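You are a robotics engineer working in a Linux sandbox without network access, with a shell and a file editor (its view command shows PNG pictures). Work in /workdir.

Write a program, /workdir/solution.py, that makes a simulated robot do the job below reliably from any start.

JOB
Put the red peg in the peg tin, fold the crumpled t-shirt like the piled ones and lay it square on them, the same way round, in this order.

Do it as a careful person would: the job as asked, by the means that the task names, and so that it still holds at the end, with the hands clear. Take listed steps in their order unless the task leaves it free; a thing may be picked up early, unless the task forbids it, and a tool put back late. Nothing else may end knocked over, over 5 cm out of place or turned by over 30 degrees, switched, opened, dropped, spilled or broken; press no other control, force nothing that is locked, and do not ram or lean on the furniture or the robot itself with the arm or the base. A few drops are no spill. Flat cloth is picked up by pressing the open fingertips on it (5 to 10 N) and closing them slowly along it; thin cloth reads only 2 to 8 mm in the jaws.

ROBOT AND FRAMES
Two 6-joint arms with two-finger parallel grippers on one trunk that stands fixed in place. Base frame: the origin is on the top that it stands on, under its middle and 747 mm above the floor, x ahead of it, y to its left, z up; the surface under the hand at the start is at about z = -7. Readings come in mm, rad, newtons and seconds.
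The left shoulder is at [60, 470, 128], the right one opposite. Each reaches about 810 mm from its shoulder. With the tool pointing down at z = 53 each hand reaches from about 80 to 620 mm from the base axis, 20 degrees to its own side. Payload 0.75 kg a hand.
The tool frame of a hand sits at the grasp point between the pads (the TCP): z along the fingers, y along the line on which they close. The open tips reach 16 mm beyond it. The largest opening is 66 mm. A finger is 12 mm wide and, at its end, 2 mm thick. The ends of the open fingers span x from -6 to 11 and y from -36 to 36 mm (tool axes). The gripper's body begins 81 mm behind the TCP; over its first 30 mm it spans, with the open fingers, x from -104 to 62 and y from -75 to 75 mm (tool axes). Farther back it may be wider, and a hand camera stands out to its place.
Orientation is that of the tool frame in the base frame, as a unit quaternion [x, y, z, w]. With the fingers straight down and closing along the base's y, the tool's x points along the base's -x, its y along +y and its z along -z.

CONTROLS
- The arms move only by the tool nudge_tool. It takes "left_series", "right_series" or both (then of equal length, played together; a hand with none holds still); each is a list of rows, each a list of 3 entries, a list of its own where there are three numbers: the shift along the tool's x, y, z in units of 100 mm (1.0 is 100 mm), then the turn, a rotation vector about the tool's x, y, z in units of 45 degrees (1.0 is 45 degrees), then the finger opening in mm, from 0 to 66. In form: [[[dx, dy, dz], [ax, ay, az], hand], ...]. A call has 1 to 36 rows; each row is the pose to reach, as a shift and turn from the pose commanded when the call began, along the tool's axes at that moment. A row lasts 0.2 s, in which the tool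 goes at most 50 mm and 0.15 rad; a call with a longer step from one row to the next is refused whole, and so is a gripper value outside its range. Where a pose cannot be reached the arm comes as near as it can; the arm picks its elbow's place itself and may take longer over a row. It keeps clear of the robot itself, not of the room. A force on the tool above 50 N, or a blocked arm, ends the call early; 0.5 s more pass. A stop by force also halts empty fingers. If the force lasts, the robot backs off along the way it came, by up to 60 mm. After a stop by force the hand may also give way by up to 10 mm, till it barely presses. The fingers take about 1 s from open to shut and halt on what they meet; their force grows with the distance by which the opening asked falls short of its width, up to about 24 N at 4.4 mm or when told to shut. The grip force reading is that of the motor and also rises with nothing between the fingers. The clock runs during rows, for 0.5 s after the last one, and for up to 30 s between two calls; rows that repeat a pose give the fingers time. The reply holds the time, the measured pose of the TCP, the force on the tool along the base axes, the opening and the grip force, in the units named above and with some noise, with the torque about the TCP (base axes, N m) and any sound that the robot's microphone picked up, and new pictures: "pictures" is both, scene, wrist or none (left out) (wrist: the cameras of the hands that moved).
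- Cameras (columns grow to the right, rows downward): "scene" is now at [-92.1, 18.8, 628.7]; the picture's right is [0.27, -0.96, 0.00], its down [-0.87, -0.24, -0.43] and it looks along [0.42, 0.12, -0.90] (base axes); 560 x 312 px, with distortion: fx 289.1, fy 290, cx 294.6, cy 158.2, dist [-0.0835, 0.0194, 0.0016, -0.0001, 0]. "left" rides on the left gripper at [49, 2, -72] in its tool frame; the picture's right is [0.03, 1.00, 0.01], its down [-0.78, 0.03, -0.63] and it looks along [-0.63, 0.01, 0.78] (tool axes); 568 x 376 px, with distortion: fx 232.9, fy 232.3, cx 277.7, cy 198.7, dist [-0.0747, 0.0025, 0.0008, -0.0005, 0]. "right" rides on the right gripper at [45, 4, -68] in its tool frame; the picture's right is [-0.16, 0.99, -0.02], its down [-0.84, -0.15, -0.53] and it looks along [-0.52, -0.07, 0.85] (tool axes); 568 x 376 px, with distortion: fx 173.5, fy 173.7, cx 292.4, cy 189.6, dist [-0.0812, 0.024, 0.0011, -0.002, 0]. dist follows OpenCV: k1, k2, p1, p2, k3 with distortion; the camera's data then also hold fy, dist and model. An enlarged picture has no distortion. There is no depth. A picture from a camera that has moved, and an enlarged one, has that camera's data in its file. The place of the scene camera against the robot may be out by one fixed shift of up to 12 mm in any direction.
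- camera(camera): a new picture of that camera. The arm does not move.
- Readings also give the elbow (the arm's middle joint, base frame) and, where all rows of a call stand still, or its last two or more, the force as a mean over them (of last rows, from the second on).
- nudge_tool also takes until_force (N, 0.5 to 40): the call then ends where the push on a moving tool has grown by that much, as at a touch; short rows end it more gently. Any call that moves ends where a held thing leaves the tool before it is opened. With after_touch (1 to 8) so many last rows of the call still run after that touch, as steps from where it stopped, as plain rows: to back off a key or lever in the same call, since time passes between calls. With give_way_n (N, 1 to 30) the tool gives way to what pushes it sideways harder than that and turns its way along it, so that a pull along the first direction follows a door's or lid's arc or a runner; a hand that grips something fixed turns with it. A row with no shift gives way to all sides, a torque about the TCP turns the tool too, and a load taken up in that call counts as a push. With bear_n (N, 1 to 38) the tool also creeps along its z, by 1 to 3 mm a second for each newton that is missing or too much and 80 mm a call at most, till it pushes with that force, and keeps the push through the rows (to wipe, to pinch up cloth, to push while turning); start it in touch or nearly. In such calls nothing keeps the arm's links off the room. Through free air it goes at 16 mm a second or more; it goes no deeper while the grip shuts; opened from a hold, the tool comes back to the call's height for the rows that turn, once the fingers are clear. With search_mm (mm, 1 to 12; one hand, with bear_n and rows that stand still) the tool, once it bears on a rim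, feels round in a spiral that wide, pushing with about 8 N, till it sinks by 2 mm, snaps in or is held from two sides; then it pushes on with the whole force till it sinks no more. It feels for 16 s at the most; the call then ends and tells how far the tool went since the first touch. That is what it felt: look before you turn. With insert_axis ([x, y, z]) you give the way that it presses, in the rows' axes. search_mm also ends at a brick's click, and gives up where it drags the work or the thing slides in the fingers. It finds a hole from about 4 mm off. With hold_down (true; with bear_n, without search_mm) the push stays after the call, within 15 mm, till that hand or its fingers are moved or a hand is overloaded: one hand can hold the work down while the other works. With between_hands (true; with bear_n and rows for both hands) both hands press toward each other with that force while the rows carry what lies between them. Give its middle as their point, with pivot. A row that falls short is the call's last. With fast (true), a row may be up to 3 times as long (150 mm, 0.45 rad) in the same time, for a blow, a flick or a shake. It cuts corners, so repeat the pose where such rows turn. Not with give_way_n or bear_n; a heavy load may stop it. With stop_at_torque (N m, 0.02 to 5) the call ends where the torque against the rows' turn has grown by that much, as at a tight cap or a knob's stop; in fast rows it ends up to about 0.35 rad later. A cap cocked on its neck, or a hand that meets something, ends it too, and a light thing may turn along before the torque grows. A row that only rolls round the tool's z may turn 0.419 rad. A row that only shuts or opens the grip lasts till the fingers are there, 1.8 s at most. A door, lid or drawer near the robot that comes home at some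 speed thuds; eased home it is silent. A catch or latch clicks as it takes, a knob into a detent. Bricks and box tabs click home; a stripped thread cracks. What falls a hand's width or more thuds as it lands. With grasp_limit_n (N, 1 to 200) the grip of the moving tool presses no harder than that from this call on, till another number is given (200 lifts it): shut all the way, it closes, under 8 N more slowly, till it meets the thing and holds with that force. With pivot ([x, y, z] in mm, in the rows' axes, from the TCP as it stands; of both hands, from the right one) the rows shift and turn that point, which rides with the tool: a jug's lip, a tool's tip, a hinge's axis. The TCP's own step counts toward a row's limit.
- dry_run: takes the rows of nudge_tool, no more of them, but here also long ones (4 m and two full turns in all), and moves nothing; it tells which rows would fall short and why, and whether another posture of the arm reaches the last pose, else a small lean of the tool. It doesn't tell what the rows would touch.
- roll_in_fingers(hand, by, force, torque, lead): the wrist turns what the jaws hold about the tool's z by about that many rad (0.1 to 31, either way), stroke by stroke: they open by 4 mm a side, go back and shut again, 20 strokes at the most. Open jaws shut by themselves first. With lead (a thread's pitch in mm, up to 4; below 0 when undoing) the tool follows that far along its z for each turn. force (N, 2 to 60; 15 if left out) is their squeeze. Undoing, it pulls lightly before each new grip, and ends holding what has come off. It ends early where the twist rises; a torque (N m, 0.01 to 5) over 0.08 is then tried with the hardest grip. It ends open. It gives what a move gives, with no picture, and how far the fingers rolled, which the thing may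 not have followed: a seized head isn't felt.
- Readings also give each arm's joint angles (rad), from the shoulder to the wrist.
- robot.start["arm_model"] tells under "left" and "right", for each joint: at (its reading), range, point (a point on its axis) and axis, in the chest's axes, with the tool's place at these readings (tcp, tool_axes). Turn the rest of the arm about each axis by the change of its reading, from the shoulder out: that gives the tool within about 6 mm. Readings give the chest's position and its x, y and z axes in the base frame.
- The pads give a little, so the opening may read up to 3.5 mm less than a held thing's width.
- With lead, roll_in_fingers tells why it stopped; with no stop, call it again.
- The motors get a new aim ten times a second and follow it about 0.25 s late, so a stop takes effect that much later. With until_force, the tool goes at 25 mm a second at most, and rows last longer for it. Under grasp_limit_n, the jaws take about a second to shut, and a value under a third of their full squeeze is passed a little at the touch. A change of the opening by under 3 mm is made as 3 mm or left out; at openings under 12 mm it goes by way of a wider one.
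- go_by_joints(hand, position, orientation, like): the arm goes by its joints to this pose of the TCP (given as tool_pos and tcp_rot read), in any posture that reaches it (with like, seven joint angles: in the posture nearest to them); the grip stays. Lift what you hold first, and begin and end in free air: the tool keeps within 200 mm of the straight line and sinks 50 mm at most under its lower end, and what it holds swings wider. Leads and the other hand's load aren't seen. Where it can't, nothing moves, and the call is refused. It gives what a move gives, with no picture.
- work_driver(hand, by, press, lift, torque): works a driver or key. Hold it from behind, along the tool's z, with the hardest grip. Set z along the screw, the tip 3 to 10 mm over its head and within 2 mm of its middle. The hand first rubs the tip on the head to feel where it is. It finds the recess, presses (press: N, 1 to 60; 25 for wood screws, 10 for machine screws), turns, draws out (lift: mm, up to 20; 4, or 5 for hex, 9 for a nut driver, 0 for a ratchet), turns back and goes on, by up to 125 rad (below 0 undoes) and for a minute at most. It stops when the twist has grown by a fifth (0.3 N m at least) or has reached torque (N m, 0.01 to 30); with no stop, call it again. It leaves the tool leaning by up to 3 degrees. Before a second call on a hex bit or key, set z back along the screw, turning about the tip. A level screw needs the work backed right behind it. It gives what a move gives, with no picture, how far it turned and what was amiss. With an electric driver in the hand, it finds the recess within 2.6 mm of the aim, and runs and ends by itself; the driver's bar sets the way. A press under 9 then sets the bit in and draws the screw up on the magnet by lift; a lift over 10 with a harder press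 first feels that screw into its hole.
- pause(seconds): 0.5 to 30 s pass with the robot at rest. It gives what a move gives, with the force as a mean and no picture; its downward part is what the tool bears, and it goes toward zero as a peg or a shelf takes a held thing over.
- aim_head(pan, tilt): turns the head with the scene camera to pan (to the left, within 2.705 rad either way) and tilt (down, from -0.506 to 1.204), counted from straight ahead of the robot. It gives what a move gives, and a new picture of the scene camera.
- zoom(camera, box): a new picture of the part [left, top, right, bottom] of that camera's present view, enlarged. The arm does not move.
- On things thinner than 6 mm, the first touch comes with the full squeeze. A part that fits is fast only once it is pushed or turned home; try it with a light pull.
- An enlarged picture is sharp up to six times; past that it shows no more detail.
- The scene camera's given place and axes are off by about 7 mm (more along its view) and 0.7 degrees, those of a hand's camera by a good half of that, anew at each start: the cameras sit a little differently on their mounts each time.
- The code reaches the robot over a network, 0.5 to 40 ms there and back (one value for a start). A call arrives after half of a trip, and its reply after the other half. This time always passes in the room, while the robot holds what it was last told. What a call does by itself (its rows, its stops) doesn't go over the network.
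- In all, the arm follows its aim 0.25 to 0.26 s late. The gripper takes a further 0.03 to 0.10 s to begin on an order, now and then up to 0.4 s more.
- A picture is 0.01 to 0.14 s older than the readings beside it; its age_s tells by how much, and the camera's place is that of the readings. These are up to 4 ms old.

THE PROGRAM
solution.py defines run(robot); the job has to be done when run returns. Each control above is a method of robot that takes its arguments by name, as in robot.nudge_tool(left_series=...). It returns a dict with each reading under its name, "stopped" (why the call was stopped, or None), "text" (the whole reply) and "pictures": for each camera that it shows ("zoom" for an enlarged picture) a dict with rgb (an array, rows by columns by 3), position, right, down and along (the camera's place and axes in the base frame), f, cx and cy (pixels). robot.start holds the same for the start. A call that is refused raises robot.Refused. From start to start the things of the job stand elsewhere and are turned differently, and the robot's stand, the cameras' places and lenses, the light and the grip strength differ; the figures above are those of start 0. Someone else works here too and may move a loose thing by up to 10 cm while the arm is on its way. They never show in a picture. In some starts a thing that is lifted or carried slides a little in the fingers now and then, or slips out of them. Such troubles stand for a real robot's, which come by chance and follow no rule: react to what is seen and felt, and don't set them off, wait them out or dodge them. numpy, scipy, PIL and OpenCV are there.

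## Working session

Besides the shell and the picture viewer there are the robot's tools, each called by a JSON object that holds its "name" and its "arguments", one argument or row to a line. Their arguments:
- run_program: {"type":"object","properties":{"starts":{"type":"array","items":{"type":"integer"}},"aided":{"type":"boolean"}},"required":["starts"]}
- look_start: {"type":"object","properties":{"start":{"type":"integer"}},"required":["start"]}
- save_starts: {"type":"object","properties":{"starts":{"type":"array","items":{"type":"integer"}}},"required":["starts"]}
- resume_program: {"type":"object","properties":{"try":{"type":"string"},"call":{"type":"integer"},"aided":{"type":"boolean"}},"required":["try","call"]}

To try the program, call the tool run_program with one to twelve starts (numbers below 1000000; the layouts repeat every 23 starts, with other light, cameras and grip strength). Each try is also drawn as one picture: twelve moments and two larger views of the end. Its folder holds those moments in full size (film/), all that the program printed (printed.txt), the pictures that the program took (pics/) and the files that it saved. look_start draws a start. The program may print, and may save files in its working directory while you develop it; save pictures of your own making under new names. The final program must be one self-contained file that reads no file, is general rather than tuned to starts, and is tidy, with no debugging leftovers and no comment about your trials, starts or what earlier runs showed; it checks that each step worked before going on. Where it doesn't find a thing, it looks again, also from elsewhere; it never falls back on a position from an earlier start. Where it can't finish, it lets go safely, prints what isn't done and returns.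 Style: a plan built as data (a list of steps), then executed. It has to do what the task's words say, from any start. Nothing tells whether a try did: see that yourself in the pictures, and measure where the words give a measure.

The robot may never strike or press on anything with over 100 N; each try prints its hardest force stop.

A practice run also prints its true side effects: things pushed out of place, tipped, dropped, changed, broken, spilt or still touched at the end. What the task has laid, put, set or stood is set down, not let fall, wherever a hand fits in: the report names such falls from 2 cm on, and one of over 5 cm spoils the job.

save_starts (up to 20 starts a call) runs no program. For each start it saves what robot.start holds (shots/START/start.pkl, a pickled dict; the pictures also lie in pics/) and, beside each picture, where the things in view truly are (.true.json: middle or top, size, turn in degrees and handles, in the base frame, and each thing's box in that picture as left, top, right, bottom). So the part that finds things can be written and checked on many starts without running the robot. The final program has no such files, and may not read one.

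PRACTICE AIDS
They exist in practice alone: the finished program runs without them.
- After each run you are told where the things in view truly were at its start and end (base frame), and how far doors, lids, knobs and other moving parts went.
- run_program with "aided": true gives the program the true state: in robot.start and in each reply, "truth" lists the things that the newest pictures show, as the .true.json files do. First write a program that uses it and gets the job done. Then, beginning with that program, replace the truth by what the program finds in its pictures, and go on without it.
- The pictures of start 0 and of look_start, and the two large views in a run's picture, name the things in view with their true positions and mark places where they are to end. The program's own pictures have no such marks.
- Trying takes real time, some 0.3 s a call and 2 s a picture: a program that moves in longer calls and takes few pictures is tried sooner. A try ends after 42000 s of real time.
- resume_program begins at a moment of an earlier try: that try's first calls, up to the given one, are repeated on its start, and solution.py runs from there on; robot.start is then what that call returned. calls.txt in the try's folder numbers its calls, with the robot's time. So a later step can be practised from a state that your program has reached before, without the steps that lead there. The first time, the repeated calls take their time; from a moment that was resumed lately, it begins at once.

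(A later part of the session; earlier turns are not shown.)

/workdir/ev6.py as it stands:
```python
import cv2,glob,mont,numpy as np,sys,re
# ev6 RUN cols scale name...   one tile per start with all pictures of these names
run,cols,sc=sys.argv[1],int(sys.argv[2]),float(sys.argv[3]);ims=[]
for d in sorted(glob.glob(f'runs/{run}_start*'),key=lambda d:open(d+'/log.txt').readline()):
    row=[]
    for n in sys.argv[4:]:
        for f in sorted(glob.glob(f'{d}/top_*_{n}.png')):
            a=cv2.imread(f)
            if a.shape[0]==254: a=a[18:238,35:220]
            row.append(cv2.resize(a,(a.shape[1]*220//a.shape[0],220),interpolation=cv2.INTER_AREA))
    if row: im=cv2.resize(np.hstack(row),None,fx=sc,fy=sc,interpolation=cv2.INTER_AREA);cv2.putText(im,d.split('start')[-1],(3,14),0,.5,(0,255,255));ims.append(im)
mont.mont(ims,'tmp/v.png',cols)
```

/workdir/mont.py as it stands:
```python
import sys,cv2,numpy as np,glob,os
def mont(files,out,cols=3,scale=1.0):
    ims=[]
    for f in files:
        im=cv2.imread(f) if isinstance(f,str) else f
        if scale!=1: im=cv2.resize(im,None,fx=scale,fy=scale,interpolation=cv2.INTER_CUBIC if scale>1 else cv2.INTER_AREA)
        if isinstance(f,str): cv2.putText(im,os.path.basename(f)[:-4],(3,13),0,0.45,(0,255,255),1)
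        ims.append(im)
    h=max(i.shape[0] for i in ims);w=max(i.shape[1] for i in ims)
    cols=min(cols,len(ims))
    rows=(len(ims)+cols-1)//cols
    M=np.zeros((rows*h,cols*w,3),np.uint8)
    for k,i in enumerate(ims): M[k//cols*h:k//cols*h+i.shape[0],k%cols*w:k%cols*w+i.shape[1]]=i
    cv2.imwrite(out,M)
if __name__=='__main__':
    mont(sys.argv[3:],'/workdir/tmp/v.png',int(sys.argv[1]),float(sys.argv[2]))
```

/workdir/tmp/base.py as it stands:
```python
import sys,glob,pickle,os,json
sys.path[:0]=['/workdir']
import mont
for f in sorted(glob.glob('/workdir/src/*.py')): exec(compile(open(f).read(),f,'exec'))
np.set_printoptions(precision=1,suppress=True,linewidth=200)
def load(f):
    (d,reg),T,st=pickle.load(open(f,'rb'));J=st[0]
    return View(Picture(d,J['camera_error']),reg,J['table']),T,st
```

{"name": "run_program", "arguments": {
  "starts": [577,578,579,580,581,582,583,584,585,586,587,588]
}}

```text
start 577: the program ran to its end; ended at 257 s after 142 calls; force stops 0; side effects: none; picture: runs/063_start577/film.png
truly, at the start (base frame, mm): red peg middle [186.0, 58.0, 6.0], turned -177.0 degrees; peg tin top [360.0, -199.0, 2.0], turned -96.0 degrees; green t-shirt middle [171.0, 227.0, 24.0], its own corners (two of the hem, then the upper outer ends) [[190.0, 226.0, -1.0], [140.0, 270.0, -1.0], [108.0, 298.0, 3.0], [256.0, 177.0, -1.0]], the middle of its top edge [136.0, 336.0, -1.0], 24% lying open; blue peg middle [380.0, -175.0, 10.0], turned -96.0 degrees; peg tin middle [360.0, -199.0, 14.0], turned -96.0 degrees; folded green t-shirt middle [103.0, -227.0, 29.0], turned -89.0 degrees; folded green t-shirt middle [113.0, -227.0, 8.0], turned -92.0 degrees
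truly, at the end (base frame, mm): red peg middle [352.0, -207.0, 10.0], turned -97.0 degrees; peg tin top [360.0, -200.0, 2.0], turned -98.0 degrees; green t-shirt middle [86.0, -224.0, 52.0], its own corners (two of the hem, then the upper outer ends) [[181.0, -187.0, 43.0], [168.0, -218.0, 49.0], [136.0, -186.0, 42.0], [82.0, -260.0, 57.0]], the middle of its top edge [197.0, -221.0, 46.0], 28% lying open; washing basket middle [375.0, 636.0, 34.0], turned 4.0 degrees; peg tin middle [360.0, -200.0, 14.0], turned -98.0 degrees; folded green t-shirt middle [103.0, -227.0, 29.0], turned -89.0 degrees; blue peg middle [382.0, -176.0, 10.0], turned -95.0 degrees; folded green t-shirt middle [113.0, -227.0, 8.0], turned -92.0 degrees

start 578: the program ran to its end; ended at 250 s after 141 calls; force stops 0; side effects: none; picture: runs/063_start578/film.png
truly, at the start (base frame, mm): red peg middle [388.0, 44.0, 0.0], turned -123.0 degrees; peg tin top [232.0, -255.0, -4.0], turned -103.0 degrees; green t-shirt middle [171.0, 202.0, 18.0], its own corners (two of the hem, then the upper outer ends) [[189.0, 197.0, -7.0], [150.0, 251.0, -7.0], [125.0, 285.0, -3.0], [244.0, 135.0, -7.0]], the middle of its top edge [160.0, 316.0, -6.0], 24% lying open; blue peg middle [255.0, -235.0, 5.0], turned -103.0 degrees; peg tin middle [232.0, -255.0, 11.0], turned -103.0 degrees; folded green t-shirt middle [20.0, -204.0, 23.0], turned -93.0 degrees; washing basket middle [457.0, 578.0, 25.0], turned -13.0 degrees; folded green t-shirt middle [31.0, -200.0, 2.0], turned -96.0 degrees
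truly, at the end (base frame, mm): red peg middle [225.0, -272.0, 5.0], turned -110.0 degrees; peg tin top [234.0, -260.0, -4.0], turned -111.0 degrees; green t-shirt middle [15.0, -202.0, 46.0], its own corners (two of the hem, then the upper outer ends) [[96.0, -194.0, 39.0], [106.0, -237.0, 35.0], [58.0, -169.0, 35.0], [29.0, -242.0, 43.0]], the middle of its top edge [128.0, -205.0, 36.0], 29% lying open; peg tin middle [234.0, -260.0, 11.0], turned -111.0 degrees; blue peg middle [265.0, -243.0, 5.0], turned -114.0 degrees; washing basket middle [457.0, 578.0, 25.0], turned -13.0 degrees; folded green t-shirt middle [20.0, -204.0, 23.0], turned -93.0 degrees; folded green t-shirt middle [31.0, -200.0, 2.0], turned -96.0 degrees

start 579: the program ran to its end; ended at 823 s after 440 calls; force stops 0; side effects: none; picture: runs/063_start579/film.png
truly, at the start (base frame, mm): red peg middle [286.0, 109.0, 3.0], turned 86.0 degrees; peg tin top [311.0, -159.0, -1.0], turned -94.0 degrees; green t-shirt middle [151.0, 206.0, 20.0], its own corners (two of the hem, then the upper outer ends) [[170.0, 207.0, -4.0], [116.0, 246.0, -4.0], [82.0, 271.0, 0.0], [240.0, 164.0, -4.0]], the middle of its top edge [105.0, 311.0, -4.0], 24% lying open; blue peg middle [332.0, -136.0, 8.0], turned -94.0 degrees; peg tin middle [311.0, -159.0, 13.0], turned -94.0 degrees; folded green t-shirt middle [35.0, -241.0, 26.0], turned -91.0 degrees; folded green t-shirt middle [45.0, -239.0, 5.0], turned -93.0 degrees; washing basket middle [414.0, 529.0, 30.0], turned 35.0 degrees
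truly, at the end (base frame, mm): red peg middle [295.0, -169.0, 7.0], turned 89.0 degrees; peg tin top [311.0, -159.0, -1.0], turned -94.0 degrees; green t-shirt middle [25.0, -243.0, 49.0], its own corners (two of the hem, then the upper outer ends) [[121.0, -193.0, 41.0], [85.0, -214.0, 43.0], [89.0, -195.0, 38.0], [24.0, -287.0, 53.0]], the middle of its top edge [146.0, -243.0, 41.0], 29% lying open; washing basket middle [414.0, 529.0, 30.0], turned 35.0 degrees; peg tin middle [311.0, -159.0, 13.0], turned -94.0 degrees; blue peg middle [332.0, -137.0, 8.0], turned -93.0 degrees; folded green t-shirt middle [35.0, -241.0, 26.0], turned -91.0 degrees; folded green t-shirt middle [45.0, -239.0, 5.0], turned -93.0 degrees
open_hem: the shirt has not opened
fold_in_half: the shirt does not lie face up
open_hem: the shirt has not opened
open_hem: the shirt has not opened
turn_face_up: no second sleeve shows

start 580: the program ran to its end; ended at 269 s after 148 calls; force stops 0; side effects: none; picture: runs/063_start580/film.png
truly, at the start (base frame, mm): red peg middle [129.0, -20.0, 0.0], turned 166.0 degrees; peg tin top [283.0, -207.0, -4.0], turned -105.0 degrees; green t-shirt middle [121.0, 207.0, 18.0], its own corners (two of the hem, then the upper outer ends) [[136.0, 195.0, -7.0], [122.0, 260.0, -7.0], [113.0, 301.0, -3.0], [160.0, 116.0, -7.0]], the middle of its top edge [157.0, 316.0, -6.0], 24% lying open; blue peg middle [307.0, -189.0, 4.0], turned -105.0 degrees; peg tin middle [283.0, -207.0, 9.0], turned -105.0 degrees; washing basket middle [364.0, 581.0, 27.0], turned -55.0 degrees; folded green t-shirt middle [39.0, -248.0, 23.0], turned -84.0 degrees; folded green t-shirt middle [50.0, -242.0, 2.0], turned -86.0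 degrees
truly, at the end (base frame, mm): red peg middle [277.0, -207.0, 4.0], turned -103.0 degrees; peg tin top [284.0, -207.0, -4.0], turned -105.0 degrees; green t-shirt middle [41.0, -250.0, 46.0], its own corners (two of the hem, then the upper outer ends) [[131.0, -227.0, 35.0], [114.0, -243.0, 37.0], [78.0, -205.0, 35.0], [58.0, -286.0, 45.0]], the middle of its top edge [152.0, -224.0, 33.0], 29% lying open; washing basket middle [364.0, 581.0, 27.0], turned -55.0 degrees; peg tin middle [284.0, -207.0, 9.0], turned -105.0 degrees; blue peg middle [311.0, -190.0, 4.0], turned -103.0 degrees; folded green t-shirt middle [39.0, -248.0, 23.0], turned -84.0 degrees; folded green t-shirt middle [50.0, -242.0, 2.0], turned -86.0 degrees

start 581: the program ran to its end; ended at 274 s after 150 calls; force stops 0; side effects: none; picture: runs/063_start581/film.png
truly, at the start (base frame, mm): red peg middle [101.0, 33.0, 4.0], turned -149.0 degrees; peg tin top [231.0, -192.0, 1.0], turned -62.0 degrees; green t-shirt middle [137.0, 202.0, 22.0], its own corners (two of the hem, then the upper outer ends) [[155.0, 204.0, -2.0], [99.0, 240.0, -2.0], [63.0, 262.0, 2.0], [229.0, 167.0, -2.0]], the middle of its top edge [84.0, 304.0, -2.0], 24% lying open; blue peg middle [235.0, -159.0, 9.0], turned -62.0 degrees; peg tin middle [231.0, -192.0, 15.0], turned -62.0 degrees; washing basket middle [375.0, 583.0, 32.0], turned 6.0 degrees; folded green t-shirt middle [-1.0, -191.0, 28.0], turned -85.0 degrees; folded green t-shirt middle [10.0, -185.0, 7.0], turned -87.0 degrees
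truly, at the end (base frame, mm): red peg middle [244.0, -219.0, 9.0], turned -62.0 degrees; peg tin top [231.0, -192.0, 1.0], turned -62.0 degrees; green t-shirt middle [-6.0, -189.0, 50.0], its own corners (two of the hem, then the upper outer ends) [[91.0, -130.0, 41.0], [80.0, -184.0, 45.0], [42.0, -147.0, 41.0], [-2.0, -224.0, 53.0]], the middle of its top edge [97.0, -174.0, 52.0], 28% lying open; washing basket middle [375.0, 583.0, 32.0], turned 6.0 degrees; peg tin middle [231.0, -192.0, 15.0], turned -62.0 degrees; blue peg middle [235.0, -159.0, 9.0], turned -62.0 degrees; folded green t-shirt middle [-1.0, -191.0, 28.0], turned -84.0 degrees

start 582: the program ran to its end; ended at 265 s after 147 calls; force stops 0; side effects: none; picture: runs/063_start582/film.png
truly, at the start (base frame, mm): red peg middle [196.0, 18.0, 5.0], turned -34.0 degrees; peg tin top [268.0, -249.0, 1.0], turned -118.0 degrees; green t-shirt middle [102.0, 216.0, 23.0], its own corners (two of the hem, then the upper outer ends) [[120.0, 216.0, -1.0], [69.0, 259.0, -1.0], [37.0, 286.0, 3.0], [188.0, 169.0, -2.0]], the middle of its top edge [63.0, 325.0, -1.0], 24% lying open; blue peg middle [297.0, -235.0, 9.0], turned -118.0 degrees; peg tin middle [268.0, -249.0, 14.0], turned -118.0 degrees; folded green t-shirt middle [19.0, -199.0, 29.0], turned -93.0 degrees; folded green t-shirt middle [29.0, -195.0, 8.0], turned -96.0 degrees
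truly, at the end (base frame, mm): red peg middle [249.0, -248.0, 9.0], turned 62.0 degrees; peg tin top [263.0, -247.0, 1.0], turned -119.0 degrees; green t-shirt middle [15.0, -196.0, 50.0], its own corners (two of the hem, then the upper outer ends) [[99.0, -176.0, 44.0], [95.0, -240.0, 43.0], [58.0, -171.0, 40.0], [29.0, -231.0, 47.0]], the middle of its top edge [127.0, -189.0, 41.0], 30% lying open; peg tin middle [263.0, -247.0, 14.0], turned -119.0 degrees; blue peg middle [294.0, -234.0, 9.0], turned -116.0 degrees; washing basket middle [483.0, 600.0, 35.0], turned -4.0 degrees; folded green t-shirt middle [19.0, -199.0, 29.0], turned -93.0 degrees

start 583: the program ran to its end; ended at 274 s after 147 calls; force stops 0; side effects: none; picture: runs/063_start583/film.png
truly, at the start (base frame, mm): red peg middle [147.0, -29.0, 1.0], turned -46.0 degrees; peg tin top [306.0, -216.0, -3.0], turned -92.0 degrees; green t-shirt middle [196.0, 206.0, 19.0], its own corners (two of the hem, then the upper outer ends) [[213.0, 198.0, -5.0], [183.0, 258.0, -5.0], [164.0, 295.0, -1.0], [257.0, 128.0, -6.0]], the middle of its top edge [203.0, 321.0, -5.0], 24% lying open; blue peg middle [326.0, -192.0, 5.0], turned -92.0 degrees; peg tin middle [306.0, -216.0, 10.0], turned -92.0 degrees; folded green t-shirt middle [67.0, -242.0, 25.0], turned -87.0 degrees; folded green t-shirt middle [80.0, -236.0, 3.0], turned -90.0 degrees
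truly, at the end (base frame, mm): red peg middle [299.0, -230.0, 5.0], turned 88.0 degrees; peg tin top [306.0, -216.0, -3.0], turned -92.0 degrees; green t-shirt middle [60.0, -243.0, 47.0], its own corners (two of the hem, then the upper outer ends) [[148.0, -221.0, 37.0], [136.0, -226.0, 38.0], [92.0, -191.0, 36.0], [86.0, -272.0, 48.0]], the middle of its top edge [170.0, -250.0, 39.0], 28% lying open; washing basket middle [438.0, 610.0, 31.0], turned 1.0 degrees; peg tin middle [306.0, -216.0, 10.0], turned -92.0 degrees; blue peg middle [327.0, -192.0, 5.0], turned -89.0 degrees; folded green t-shirt middle [67.0, -242.0, 25.0], turned -87.0 degrees; folded green t-shirt middle [80.0, -236.0, 3.0], turned -90.0 degrees

start 584: the program ran to its end; ended at 267 s after 142 calls; force stops 0; side effects: none; picture: runs/063_start584/film.png
truly, at the start (base frame, mm): red peg middle [252.0, 42.0, 6.0], turned -20.0 degrees; peg tin top [318.0, -135.0, 3.0], turned -61.0 degrees; green t-shirt middle [198.0, 171.0, 24.0], its own corners (two of the hem, then the upper outer ends) [[216.0, 168.0, 0.0], [170.0, 217.0, 0.0], [141.0, 247.0, 4.0], [279.0, 114.0, -1.0]], the middle of its top edge [171.0, 283.0, 0.0], 24% lying open; blue peg middle [322.0, -102.0, 10.0], turned -61.0 degrees; peg tin middle [318.0, -135.0, 16.0], turned -61.0 degrees; folded green t-shirt middle [57.0, -188.0, 30.0], turned -90.0 degrees; folded green t-shirt middle [67.0, -184.0, 9.0], turned -92.0 degrees
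truly, at the end (base frame, mm): red peg middle [322.0, -157.0, 10.0], turned 122.0 degrees; peg tin top [319.0, -137.0, 3.0], turned -58.0 degrees; green t-shirt middle [51.0, -182.0, 53.0], its own corners (two of the hem, then the upper outer ends) [[159.0, -127.0, 47.0], [136.0, -176.0, 42.0], [91.0, -144.0, 41.0], [34.0, -210.0, 62.0]], the middle of its top edge [153.0, -178.0, 48.0], 27% lying open; washing basket middle [497.0, 622.0, 32.0], turned 2.0 degrees; peg tin middle [319.0, -137.0, 16.0], turned -58.0 degrees; folded green t-shirt middle [57.0, -188.0, 30.0], turned -90.0 degrees; blue peg middle [325.0, -101.0, 10.0], turned -57.0 degrees

start 585: the program ran to its end; ended at 295 s after 156 calls; force stops 0; side effects: none; picture: runs/063_start585/film.png
truly, at the start (base frame, mm): red peg middle [281.0, -25.0, 6.0], turned 29.0 degrees; peg tin top [361.0, -244.0, 3.0], turned -70.0 degrees; green t-shirt middle [112.0, 202.0, 24.0], its own corners (two of the hem, then the upper outer ends) [[126.0, 190.0, 0.0], [116.0, 256.0, 0.0], [109.0, 297.0, 4.0], [147.0, 110.0, -1.0]], the middle of its top edge [154.0, 310.0, 0.0], 23% lying open; blue peg middle [371.0, -212.0, 10.0], turned -70.0 degrees; peg tin middle [361.0, -244.0, 16.0], turned -70.0 degrees; folded green t-shirt middle [51.0, -199.0, 30.0], turned -93.0 degrees; folded green t-shirt middle [61.0, -197.0, 9.0], turned -95.0 degrees
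truly, at the end (base frame, mm): red peg middle [363.0, -258.0, 10.0], turned -73.0 degrees; peg tin top [362.0, -244.0, 3.0], turned -70.0 degrees; green t-shirt middle [50.0, -195.0, 52.0], its own corners (two of the hem, then the upper outer ends) [[143.0, -168.0, 46.0], [142.0, -231.0, 41.0], [88.0, -160.0, 41.0], [87.0, -214.0, 50.0]], the middle of its top edge [161.0, -201.0, 47.0], 29% lying open; washing basket middle [460.0, 520.0, 33.0], turned -22.0 degrees; peg tin middle [362.0, -244.0, 16.0], turned -70.0 degrees; blue peg middle [374.0, -204.0, 10.0], turned -69.0 degrees; folded green t-shirt middle [51.0, -199.0, 30.0], turned -93.0 degrees; folded green t-shirt middle [61.0, -197.0, 9.0], turned -95.0 degrees

start 586: the program ran to its end; ended at 297 s after 163 calls; force stops 0; side effects: none; picture: runs/063_start586/film.png
truly, at the start (base frame, mm): red peg middle [401.0, 53.0, 4.0], turned -153.0 degrees; peg tin top [301.0, -204.0, 1.0], turned -103.0 degrees; green t-shirt middle [113.0, 150.0, 22.0], its own corners (two of the hem, then the upper outer ends) [[131.0, 145.0, -2.0], [90.0, 198.0, -2.0], [64.0, 231.0, 2.0], [188.0, 85.0, -3.0]], the middle of its top edge [97.0, 264.0, -2.0], 24% lying open; blue peg middle [325.0, -184.0, 8.0], turned -103.0 degrees; peg tin middle [301.0, -204.0, 14.0], turned -103.0 degrees; folded green t-shirt middle [54.0, -195.0, 28.0], turned -96.0 degrees; folded green t-shirt middle [64.0, -195.0, 7.0], turned -98.0 degrees
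truly, at the end (base frame, mm): red peg middle [297.0, -217.0, 8.0], turned -100.0 degrees; peg tin top [302.0, -202.0, 1.0], turned -103.0 degrees; green t-shirt middle [44.0, -193.0, 50.0], its own corners (two of the hem, then the upper outer ends) [[162.0, -167.0, 44.0], [132.0, -209.0, 40.0], [72.0, -170.0, 43.0], [26.0, -223.0, 52.0]], the middle of its top edge [142.0, -191.0, 60.0], 30% lying open; washing basket middle [470.0, 549.0, 30.0], turned 23.0 degrees; peg tin middle [302.0, -202.0, 14.0], turned -103.0 degrees; blue peg middle [327.0, -182.0, 8.0], turned -100.0 degrees; folded green t-shirt middle [54.0, -195.0, 28.0], turned -96.0 degrees; folded green t-shirt middle [64.0, -195.0, 7.0], turned -98.0 degrees

start 587: the program ran to its end; ended at 278 s after 148 calls; force stops 0; side effects: none; picture: runs/063_start587/film.png
truly, at the start (base frame, mm): red peg middle [110.0, 3.0, 6.0], turned 65.0 degrees; peg tin top [325.0, -128.0, 3.0], turned -77.0 degrees; green t-shirt middle [135.0, 174.0, 24.0], its own corners (two of the hem, then the upper outer ends) [[151.0, 166.0, 0.0], [125.0, 227.0, 0.0], [108.0, 265.0, 4.0], [191.0, 93.0, 0.0]], the middle of its top edge [149.0, 288.0, 0.0], 24% lying open; blue peg middle [339.0, -97.0, 10.0], turned -77.0 degrees; peg tin middle [325.0, -128.0, 15.0], turned -77.0 degrees; folded green t-shirt middle [32.0, -235.0, 30.0], turned -97.0 degrees; folded green t-shirt middle [42.0, -234.0, 9.0], turned -100.0 degrees
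truly, at the end (base frame, mm): red peg middle [324.0, -144.0, 10.0], turned 105.0 degrees; peg tin top [325.0, -128.0, 3.0], turned -77.0 degrees; green t-shirt middle [23.0, -234.0, 54.0], its own corners (two of the hem, then the upper outer ends) [[113.0, -214.0, 50.0], [121.0, -255.0, 42.0], [74.0, -192.0, 42.0], [15.0, -254.0, 62.0]], the middle of its top edge [133.0, -245.0, 50.0], 28% lying open; washing basket middle [495.0, 568.0, 34.0], turned 11.0 degrees; peg tin middle [325.0, -128.0, 15.0], turned -77.0 degrees; folded green t-shirt middle [32.0, -235.0, 30.0], turned -97.0 degrees; folded green t-shirt middle [42.0, -234.0, 9.0], turned -100.0 degrees; blue peg middle [341.0, -96.0, 10.0], turned -73.0 degrees

start 588: the program ran to its end; ended at 294 s after 163 calls; force stops 0; side effects: none; picture: runs/063_start588/film.png
truly, at the start (base frame, mm): red peg middle [318.0, -11.0, 6.0], turned -63.0 degrees; peg tin top [234.0, -275.0, 3.0], turned -106.0 degrees; green t-shirt middle [171.0, 163.0, 24.0], its own corners (two of the hem, then the upper outer ends) [[190.0, 162.0, 0.0], [142.0, 208.0, 0.0], [111.0, 237.0, 4.0], [254.0, 110.0, -1.0]], the middle of its top edge [140.0, 274.0, 0.0], 24% lying open; blue peg middle [259.0, -255.0, 11.0], turned -106.0 degrees; peg tin middle [234.0, -275.0, 17.0], turned -106.0 degrees; washing basket middle [459.0, 440.0, 32.0], turned -22.0 degrees; folded green t-shirt middle [-18.0, -229.0, 29.0], turned -91.0 degrees; folded green t-shirt middle [-5.0, -222.0, 8.0], turned -93.0 degrees
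truly, at the end (base frame, mm): red peg middle [232.0, -284.0, 11.0], turned -108.0 degrees; peg tin top [236.0, -279.0, 3.0], turned -107.0 degrees; green t-shirt middle [-27.0, -225.0, 52.0], its own corners (two of the hem, then the upper outer ends) [[65.0, -196.0, 50.0], [51.0, -244.0, 45.0], [16.0, -184.0, 41.0], [-23.0, -256.0, 52.0]], the middle of its top edge [76.0, -218.0, 44.0], 28% lying open; washing basket middle [459.0, 440.0, 32.0], turned -22.0 degrees; peg tin middle [236.0, -279.0, 17.0], turned -107.0 degrees; blue peg middle [266.0, -260.0, 11.0], turned -106.0 degrees; folded green t-shirt middle [-4.0, -216.0, 8.0], turned -93.0 degrees
```

```bash
cd /workdir; python3 ev10.py 063 4; cat ev10.py
```

```text
063_start577 front -9 rear 4 right 2 left 3 right edge [3, 2, 0, -2, -3] print [-19.  -3.]
063_start578 front 11 rear 1 right 8 left 8 right edge [6, 7, 8, 5, 3] print [-11.   1.]
063_start579 front 1 rear 4 right 4 left 4 right edge [5, 2, 2, -2, -9] print [ -9. -17.]
063_start580 front 6 rear -5 right 2 left 6 right edge [0, 2, 2, 0, -3] print [ 2. -5.]
063_start581 front 1 rear -3 right 5 left 6 right edge [-7, -3, 2, 5, 3] print [-15.  -0.]
063_start582 front 5 rear -1 right 7 left 12 right edge [4, 4, 8, 7, 6] print [-9.  8.]
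063_start583 front 2 rear 0 right 9 left 7 right edge [5, 10, 6, 5, 7] print [ -9. -17.]
063_start584 front -4 rear 0 right 4 left 4 right edge [-8, -6, 0, 3, 4] print [-13.  -3.]
063_start585 front 1 rear 0 right 2 left 12 right edge [2, 2, 2, 0, -3] print [-7. -4.]
063_start586 front 0 rear 0 right 13 left 8 right edge [1, 4, 5, 10, 13] print [-23.   5.]
063_start587 front 0 rear 2 right 8 left 6 right edge [8, 8, 8, 3, 3] print [-17. -14.]
063_start588 front 1 rear 0 right 1 left 11 right edge [-3, -1, -1, 1, -3] print [-14.   0.]
exec(open('/workdir/tmp/base.py').read())
def pic(f):
    d=json.load(open(f[:-3]+'json'));d={k:(np.array(v) if isinstance(v,list) else v) for k,v in d.items()};d['rgb']=cv2.imread(f)[:,:,::-1];return d
def zooms(d): return sorted(glob.glob(d+'/pics/*_zoom.png'),key=lambda f:int(os.path.basename(f).split('_')[0]))
def frames(d):
    P=[pic(f) for f in zooms(d)];tab=-4
    pile=next(b for b in (find_pile(View(Picture(p),TABLE,tab)) for p in P[8:] if p['f']<400) if b)
    def on(p): return np.linalg.norm(Picture(p).on_level(vec(280,156),tab)-pile.centre)<75 and 400<p['f']<700
    Q=[p for p in P[9:] if on(p)];pile=find_pile(View(Picture(Q[0]),around(pile.centre,165),tab)) or pile
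    return P,[p for p in Q if p['f']<Q[0]['f']*.93],pile,tab
if __name__=='__main__':
  ims=[]
  for d in sorted(glob.glob(f'runs/{sys.argv[1]}*')):
    P,Q,pile,tab=frames(d)
    for p in (eval("Q[%s]"%sys.argv[3]) if len(sys.argv)>3 else Q[-1:]):
        v=View(Picture(p),around(pile.centre,190),tab);o=[o for o in v.footprints(v.cloth(),63) if area(o)>1000];s=Shape(o,pile);c=find_print(v,o[0],67)
        print(d[5:],'front %d rear %d right %d left %d'%(s.end(1,-94,94,97)-114,-s.end(-1,-94,94,97)-114,s.side('right',-114,114,97)-94,s.side('left',-114,114,97)-98),'right edge',[round(s.side('right',u-10,u+10)-94) for u in (70,35,0,-35,-70)],'print',c is not None and pile.local(c).round())
        uv=np.dstack(np.mgrid[155:-155:-1/1.1,140:-140:-1/1.1]);xy=pile.centre+uv@pile.axes
        im=cv2.remap(p['rgb'][:,:,::-1],v.picture.project(np.dstack([xy,np.full(xy.shape[:2],tab+63)])).astype('float32'),None,cv2.INTER_CUBIC)
        cv2.rectangle(im,(round(46*1.1),round(41*1.1)),(round(234*1.1),round(269*1.1)),(0,255,255));cv2.putText(im,d.split('start')[-1],(3,14),0,.5,(0,255,255));ims.append(im)
  mont.mont(ims,'tmp/v.png',int(sys.argv[2]))
```

View /workdir/tmp/v.png

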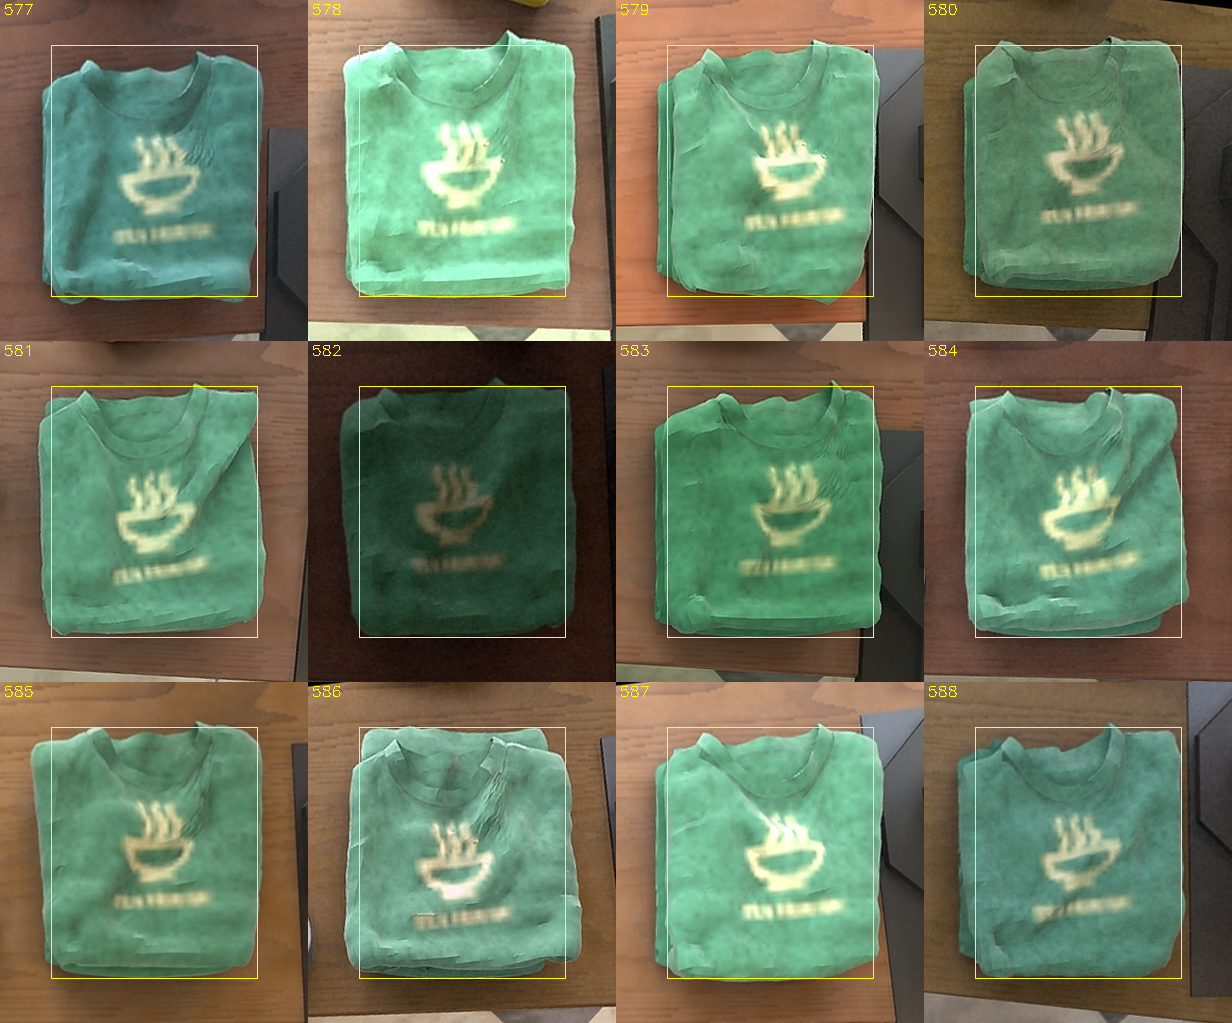

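View /workdir/runs/063_start579/film.png

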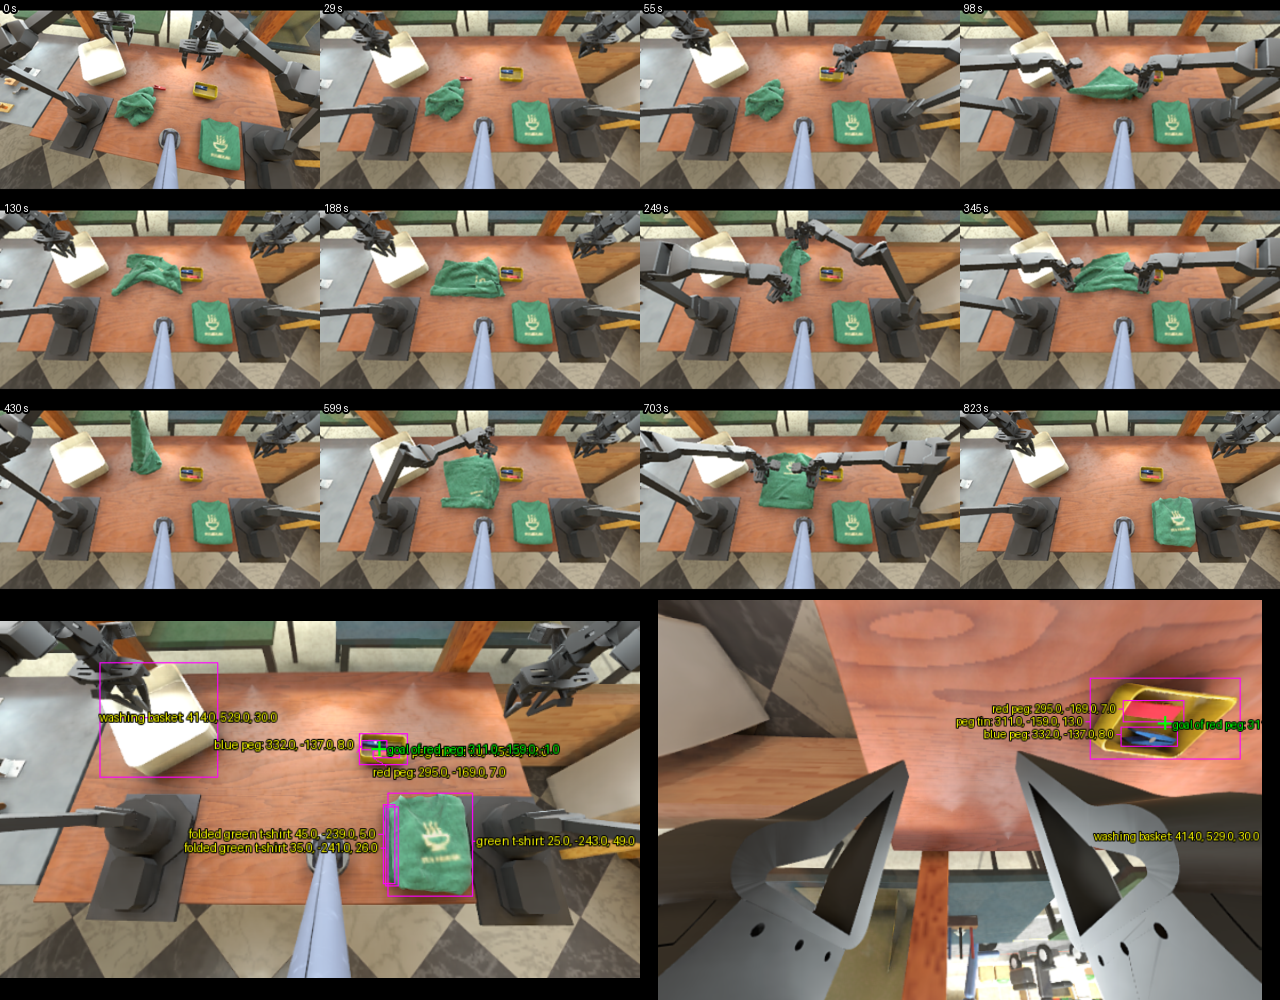

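```bash
cd /workdir && cat ev11.py; ls runs/063_start579/pics/*_zoom.png | wc -l; python3 ev11.py 063_start579 20 62 7 0.4
```

```text
import sys,glob,os,cv2,mont
fs=sorted(glob.glob(f'runs/{sys.argv[1]}/pics/*_zoom.png'),key=lambda f:int(os.path.basename(f).split('_')[0]))
print(len(fs));ims=[]
for i in range(int(sys.argv[2]),min(int(sys.argv[3]),len(fs))):
    im=cv2.imread(fs[i]);cv2.putText(im,str(i),(5,25),0,.9,(0,255,255),2);ims.append(im)
mont.mont(ims,'tmp/v.png',int(sys.argv[4]),float(sys.argv[5]))
108
108
```

View /workdir/tmp/v.png

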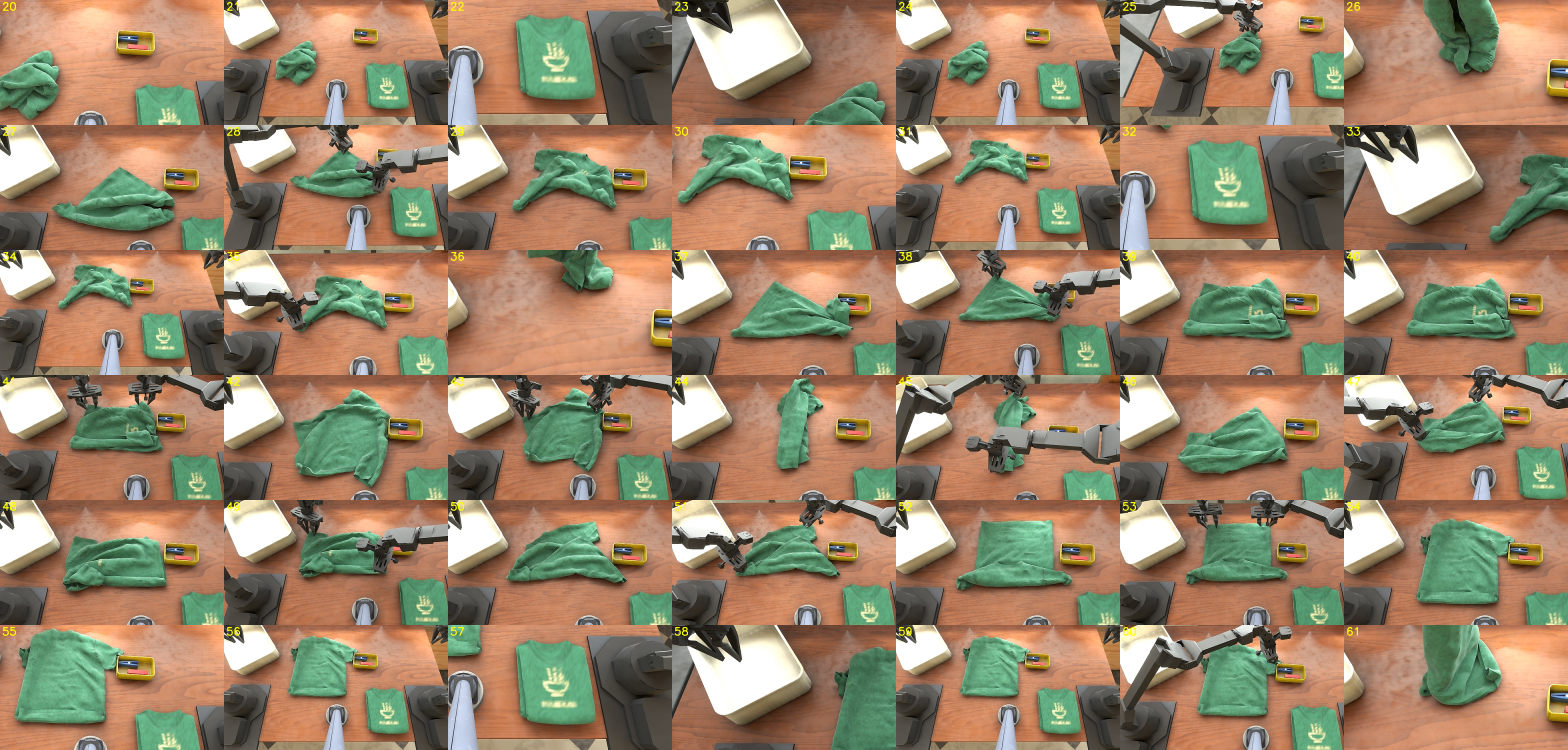

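```bash
cd /workdir && cat ev.py; cat dev/dbg.py; ls runs/062_start569 runs/062_start569/film
```

```text
exec(open('/workdir/tmp/base.py').read())
import re
for run in sys.argv[1:]:
  for d in sorted(glob.glob(f'/workdir/runs/{run}_start*'),key=lambda d:int(re.findall(r'start(\d+)',d)[0])):
    fs=sorted(glob.glob(d+'/k_*_final.pkl'))
    if not fs: continue
    v,T,st=load(fs[-1]);T0=load(sorted(glob.glob(d+'/k_*'))[0])[1]
    if 'green t-shirt' not in T: continue
    s,p,p0=T['green t-shirt'],T['folded green t-shirt'],T0['folded green t-shirt'];B=Box(vec(*p0['centre'][:2]),p0['yaw']+90)
    c=B.local(np.array(s['corners'])[:,:2]);c=np.array([c[np.argmax(c@k)] for k in((1,1),(1,-1),(-1,-1),(-1,1))]);seen=Box(*st[0]['pile'][1])
    i=lambda a:np.round(a).astype(int).tolist()
    print(d.split('/')[-1],'FL FR RR RL',i(c),'top',round(s['top_z']-p['foot_top_z'][1]),'neck',i(B.local(vec(*s['neck'][:2]))),'hem',i(B.local(np.array(s['own_corners'])[:2,:2])),'pile moved',i(B.local(vec(*p['centre'][:2]))),p['yaw']-p0['yaw'],'seen',i(B.local(seen.centre)),round(wrap(seen.yaw-B.yaw,180)),open(d+'/log.txt').readline().strip())

import os,time,pickle,glob,traceback
np.set_printoptions(precision=1,suppress=True,linewidth=200)
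T0=time.time();LOG=open('log.txt','w');TRUTH={};NCALL=[0];REC=[];JOB=[None];NS=[0]
START=int(os.getcwd().split('start')[-1].split('_')[0])
def log(*a): print(*a,file=LOG,flush=True)
class Spy:
    def __init__(s,r):
        s.r=r;s.Refused=r.Refused;s.start=r.start;s.note(r.start)
    def note(s,r):
        for t in r.get('truth',[]):
            if 'centre' in t: TRUTH[t['name']+('2' if t['name'].startswith('folded') and t['centre'][2]<16 else '')]=t
    def __getattr__(s,n):
        def f(**k):
            r=getattr(s.r,n)(**k);NCALL[0]+=1;s.note(r);J=JOB[0]
            if n in('nudge_tool','go_by_joints') and J:
                hs=[h for h in HANDS if h+'_series' in k or k.get('hand')==h];old=J.arms.reading;J.arms.reading=r
                ex=[l[:110] for l in r['text'].split('\n') if not l.startswith(('left_','right_','chest','head','t:','left joints','right joints','stops so'))]
                st=[f.name for f in traceback.extract_stack()[:-1] if f.name not in('play','move','<module>','run','go','_run_code','_run_module_code','run_path','_run_module_as_main')]
                log(f"#{NCALL[0]} t={r['t']}",'>'.join(st[-2:]),*[f"{h[0]}{J.arms.tip(h).round().astype(int)} o{r[h+'_opening']} F{np.round(r[h+'_contact_force']).astype(int)}" for h in hs],ex or '');J.arms.reading=old
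            return r
        return f
def shirt(): return TRUTH.get('green t-shirt')
def tshirt(msg=''):
    t=shirt()
    if t: log('   shirt',msg,np.array(t['own_corners']+[t['neck']]).astype(int).tolist(),t['lies_open'],t['top_z'])
def keep(name,obj):
    NS[0]+=1;pickle.dump((obj,dict(TRUTH),state(JOB[0])),open(f'k_{NS[0]:02d}_{name}.pkl','wb'))
def top(v,name,z=3,lines=(),pts=()):
    im=v.above(v.picture.rgb[:,:,::-1],z).astype('uint8');px=lambda q:np.round((np.asarray(q)[...,:2]-v.low)/GRID).astype('int32')[...,::-1]
    for a in range(-100,700,100):
        for c in range(-400,500,100): cv2.circle(im,px(vec(a,c)).tolist(),2 if a==300 or c==0 else 1,(255,255,0),-1)
    t=shirt()
    for q in (t['own_corners']+[t['neck']] if t else ()): cv2.circle(im,px(q).tolist(),2,(0,0,255),-1)
    for l in lines: cv2.polylines(im,[px(l)],True,(0,255,255),1)
    for q in pts: cv2.circle(im,px(q).tolist(),3,(255,0,255),1)
    keep(name,(v.picture.data,(v.low,v.xy[-1,-1]+1)));cv2.imwrite(f'top_{NS[0]:02d}_{name}.png',im[::-1,::-1]);tshirt(name)
def state(J):
    A=J.arms
    return ({k:(('Box',tuple(v)) if isinstance(v,Box) else v) for k,v in J.__dict__.items() if k not in('robot','arms')},{h:tuple(w) for h,w in A.aim.items()},A.offset,{k:v for k,v in A.reading.items() if k not in('pictures','truth')},NCALL[0])
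def mark(J,name):
    J.arms.reading=J.robot.pause(seconds=0.5);r=J.arms.reading
    pickle.dump(state(J),open('/workdir/aims/s%d_%.0f_%d.pkl'%(START,r['t']*10,time.time()*1000),'wb'));log(f'== {name}: resume at call {NCALL[0]} t={r["t"]} real={time.time()-T0:.0f}')
def begin(robot):
    robot=Spy(robot);r=robot.start
    if 'arm_model' not in r: r['arm_model']=pickle.load(open('/workdir/shots/0/start.pkl','rb'))['arm_model']
    J=JOB[0]=Job(robot)
    for f in sorted(glob.glob('/workdir/aims/s%d_*'%START),key=os.path.getmtime) if r['t']>0 else ():
        d,aim,off,q,n=pickle.load(open(f,'rb'))
        if abs(q['t']-r['t'])<0.35 and all(np.abs(np.array(q[h+'_tool_pos'])-r[h+'_tool_pos']).max()<1.5 for h in HANDS):
            J.__dict__.update({k:(Box(*v[1]) if isinstance(v,tuple) and len(v)==2 and isinstance(v[0],str) else v) for k,v in d.items()});J.arms.aim={h:Way(*w) for h,w in aim.items()};J.arms.offset=off;NCALL[0]=n;log('restored',n)
    return J
def go(J,*steps):
    for s in steps:
        for i in range(3):
            try: s(J);break
            except Trouble as e:
                print('TROUBLE',s.__name__,e);log('TROUBLE',s.__name__,e);mark(J,'trouble')
                if i==2 or max(J.arms.tip(h)[2] for h in HANDS)>40: return False
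                J.arms.grip(HANDS,30);J.park()
        mark(J,s.__name__)
    return True
V={}
def profile(job,shape):
    r=lambda x:int(round(x)) if np.isfinite(x) else -1
    us=range(int(shape.points[:,0].min()),int(shape.points[:,0].max())-15,30)
    log('   prof',np.round(job.shirt.centre),round(job.shirt.yaw,1),*[h[0]+str([r(shape.side(h,u,u+30)) for u in us]) for h in HANDS],*[str([r(shape.end(w,v-15,v+15)) for v in (130,90,53,0,-53,-90,-130)]) for w in (1,-1)])
def inspect(J):
    A=J.arms;P=J.pile._replace(yaw=wrap(J.pile.yaw,180));h='left';xy=vec(max(P.point(200,0)[0],200),P.centre[1]+170);b=heading(P.centre-xy)
    for lean in (65,70,60,75,55,50,40,35):
        if A.reaches(h,J.above(xy,115),pointing(b,lean,b)): break
    A.move({h:[Way(at(xy+(60,90),190),pointing(b+30,10,b),66),Way(J.above(xy+(20,20),150),pointing(b,lean,b)),Way(J.above(xy,115))]})
    d=J.robot.camera(camera=h)['pictures'][h];c=Picture(d).project(J.above(P.centre,50))
    c=np.clip(c,(140,93),(428,283))
    im=J.robot.zoom(camera=h,box=[c[0]-139,c[1]-92,c[0]+139,c[1]+92])['pictures']['zoom']['rgb']
    A.move({h:[Way(J.above(xy+(20,20),150)),Way(at(xy+(60,90),190),pointing(b+30,10,b))]});J.park([h])
    NS[0]+=1;cv2.imwrite(f'top_{NS[0]:02d}_side.png',cv2.resize(im[::-1,::-1,::-1],(420,278),interpolation=cv2.INTER_AREA))
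def scan(J,name):
    A=J.arms;h='right';P=J.pile;D=[];rot=pointing(P.yaw+90)
    for u,v in ((-40,-40),(0,0),(40,-40)):
        A.move({h:[Way(J.above(P.point(u-12,v-12),260),rot,66),Way(J.above(P.point(u,v),260))]},pictures='wrist' if not D else 'none')
        if not D: size=A.reading['pictures'][h]['rgb'].shape;d=A.reading['pictures'][h];w=min(d['f']*1.05,260);t=max(d['cy']-1.05*w,0)
        D.append(J.robot.zoom(camera=h,box=[d['cx']-w,t,d['cx']+w,t+2*w*size[0]/size[1]])['pictures']['zoom'])
    J.park([h]);keep(name,D)
def pat(J):
    A=J.arms;P=J.pile;h='right'
    def note(n): J.view(around(P.centre,190));log('   pat',n,shirt()['top_z']-J.table,shirt()['centre'][2]-J.table)
    note('before')
    for u,v in ((55,-60),(-55,-60),(-70,0),(-55,55)):
        A.move({h:[Way(J.above(P.point(u,v),135),pointing(P.yaw+90),56),Way(J.above(P.point(u,v),88))]})
        A.bear(h,rows=14,force=9);A.move({h:Way(A.aim[h].tip+70*UP)})
    J.park([h]);note('after')
runs/062_start569:
calls.txt
film
film.png
k_01_take_sleeves.pkl
k_02_take_sleeves.pkl
k_03_open_hem.pkl
k_04_take_hem.pkl
k_05_turn_face_up.pkl
k_06_see_front.pkl
k_07_halfhang.pkl
k_08_see_front.pkl
k_09_see_front.pkl
k_10_over.pkl
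k_11_laid.pkl
k_12_over.pkl
k_13_laid.pkl
k_14_final.pkl
log.txt
pics
printed.txt
solution.py
top_01_take_sleeves.png
top_02_take_sleeves.png
top_03_open_hem.png
top_04_take_hem.png
top_05_turn_face_up.png
top_06_see_front.png
top_07_halfhang.png
top_08_see_front.png
top_09_see_front.png
top_10_over.png
top_11_laid.png
top_12_over.png
top_13_laid.png
top_14_final.png
top_15_side.png

runs/062_start569/film:
00_0s.png
01_12s.png
02_29s.png
03_48s.png
04_68s.png
05_92s.png
06_121s.png
07_150s.png
08_183s.png
09_220s.png
10_265s.png
11_310s.png
```

```bash
cd /workdir && python3 ev6.py 062 4 0.9 side >/dev/null; python3 - <<'E'
exec(open('/workdir/tmp/base.py').read())
v,T,st=load('runs/062_start569/k_14_final.pkl')
for k,t in T.items():
    if 'shirt' in k: print(k,t)
E
```

```text
green t-shirt {'name': 'green t-shirt', 'centre': [41.0, -257.0, 55.0], 'corners': [[-55.0, -182.0, 69.0], [-45.0, -327.0, 57.0], [155.0, -344.0, 43.0], [149.0, -171.0, 45.0]], 'top_z': 86.0, 'own_corners': [[115.0, -248.0, 53.0], [100.0, -224.0, 40.0], [54.0, -209.0, 45.0], [81.0, -293.0, 51.0]], 'lies_open': 0.26, 'neck': [161.0, -264.0, 48.0]}
folded green t-shirt {'name': 'folded green t-shirt', 'centre': [56.0, -254.0, 28.0], 'size': [189.0, 229.0, 21.0], 'yaw': -91.0, 'tilt': 0, 'foot_top_z': [18.0, 39.0]}
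folded green t-shirt2 {'name': 'folded green t-shirt', 'centre': [66.0, -251.0, 7.0], 'size': [189.0, 229.0, 21.0], 'yaw': -93.0, 'tilt': 0, 'foot_top_z': [-5.0, 20.0]}
```

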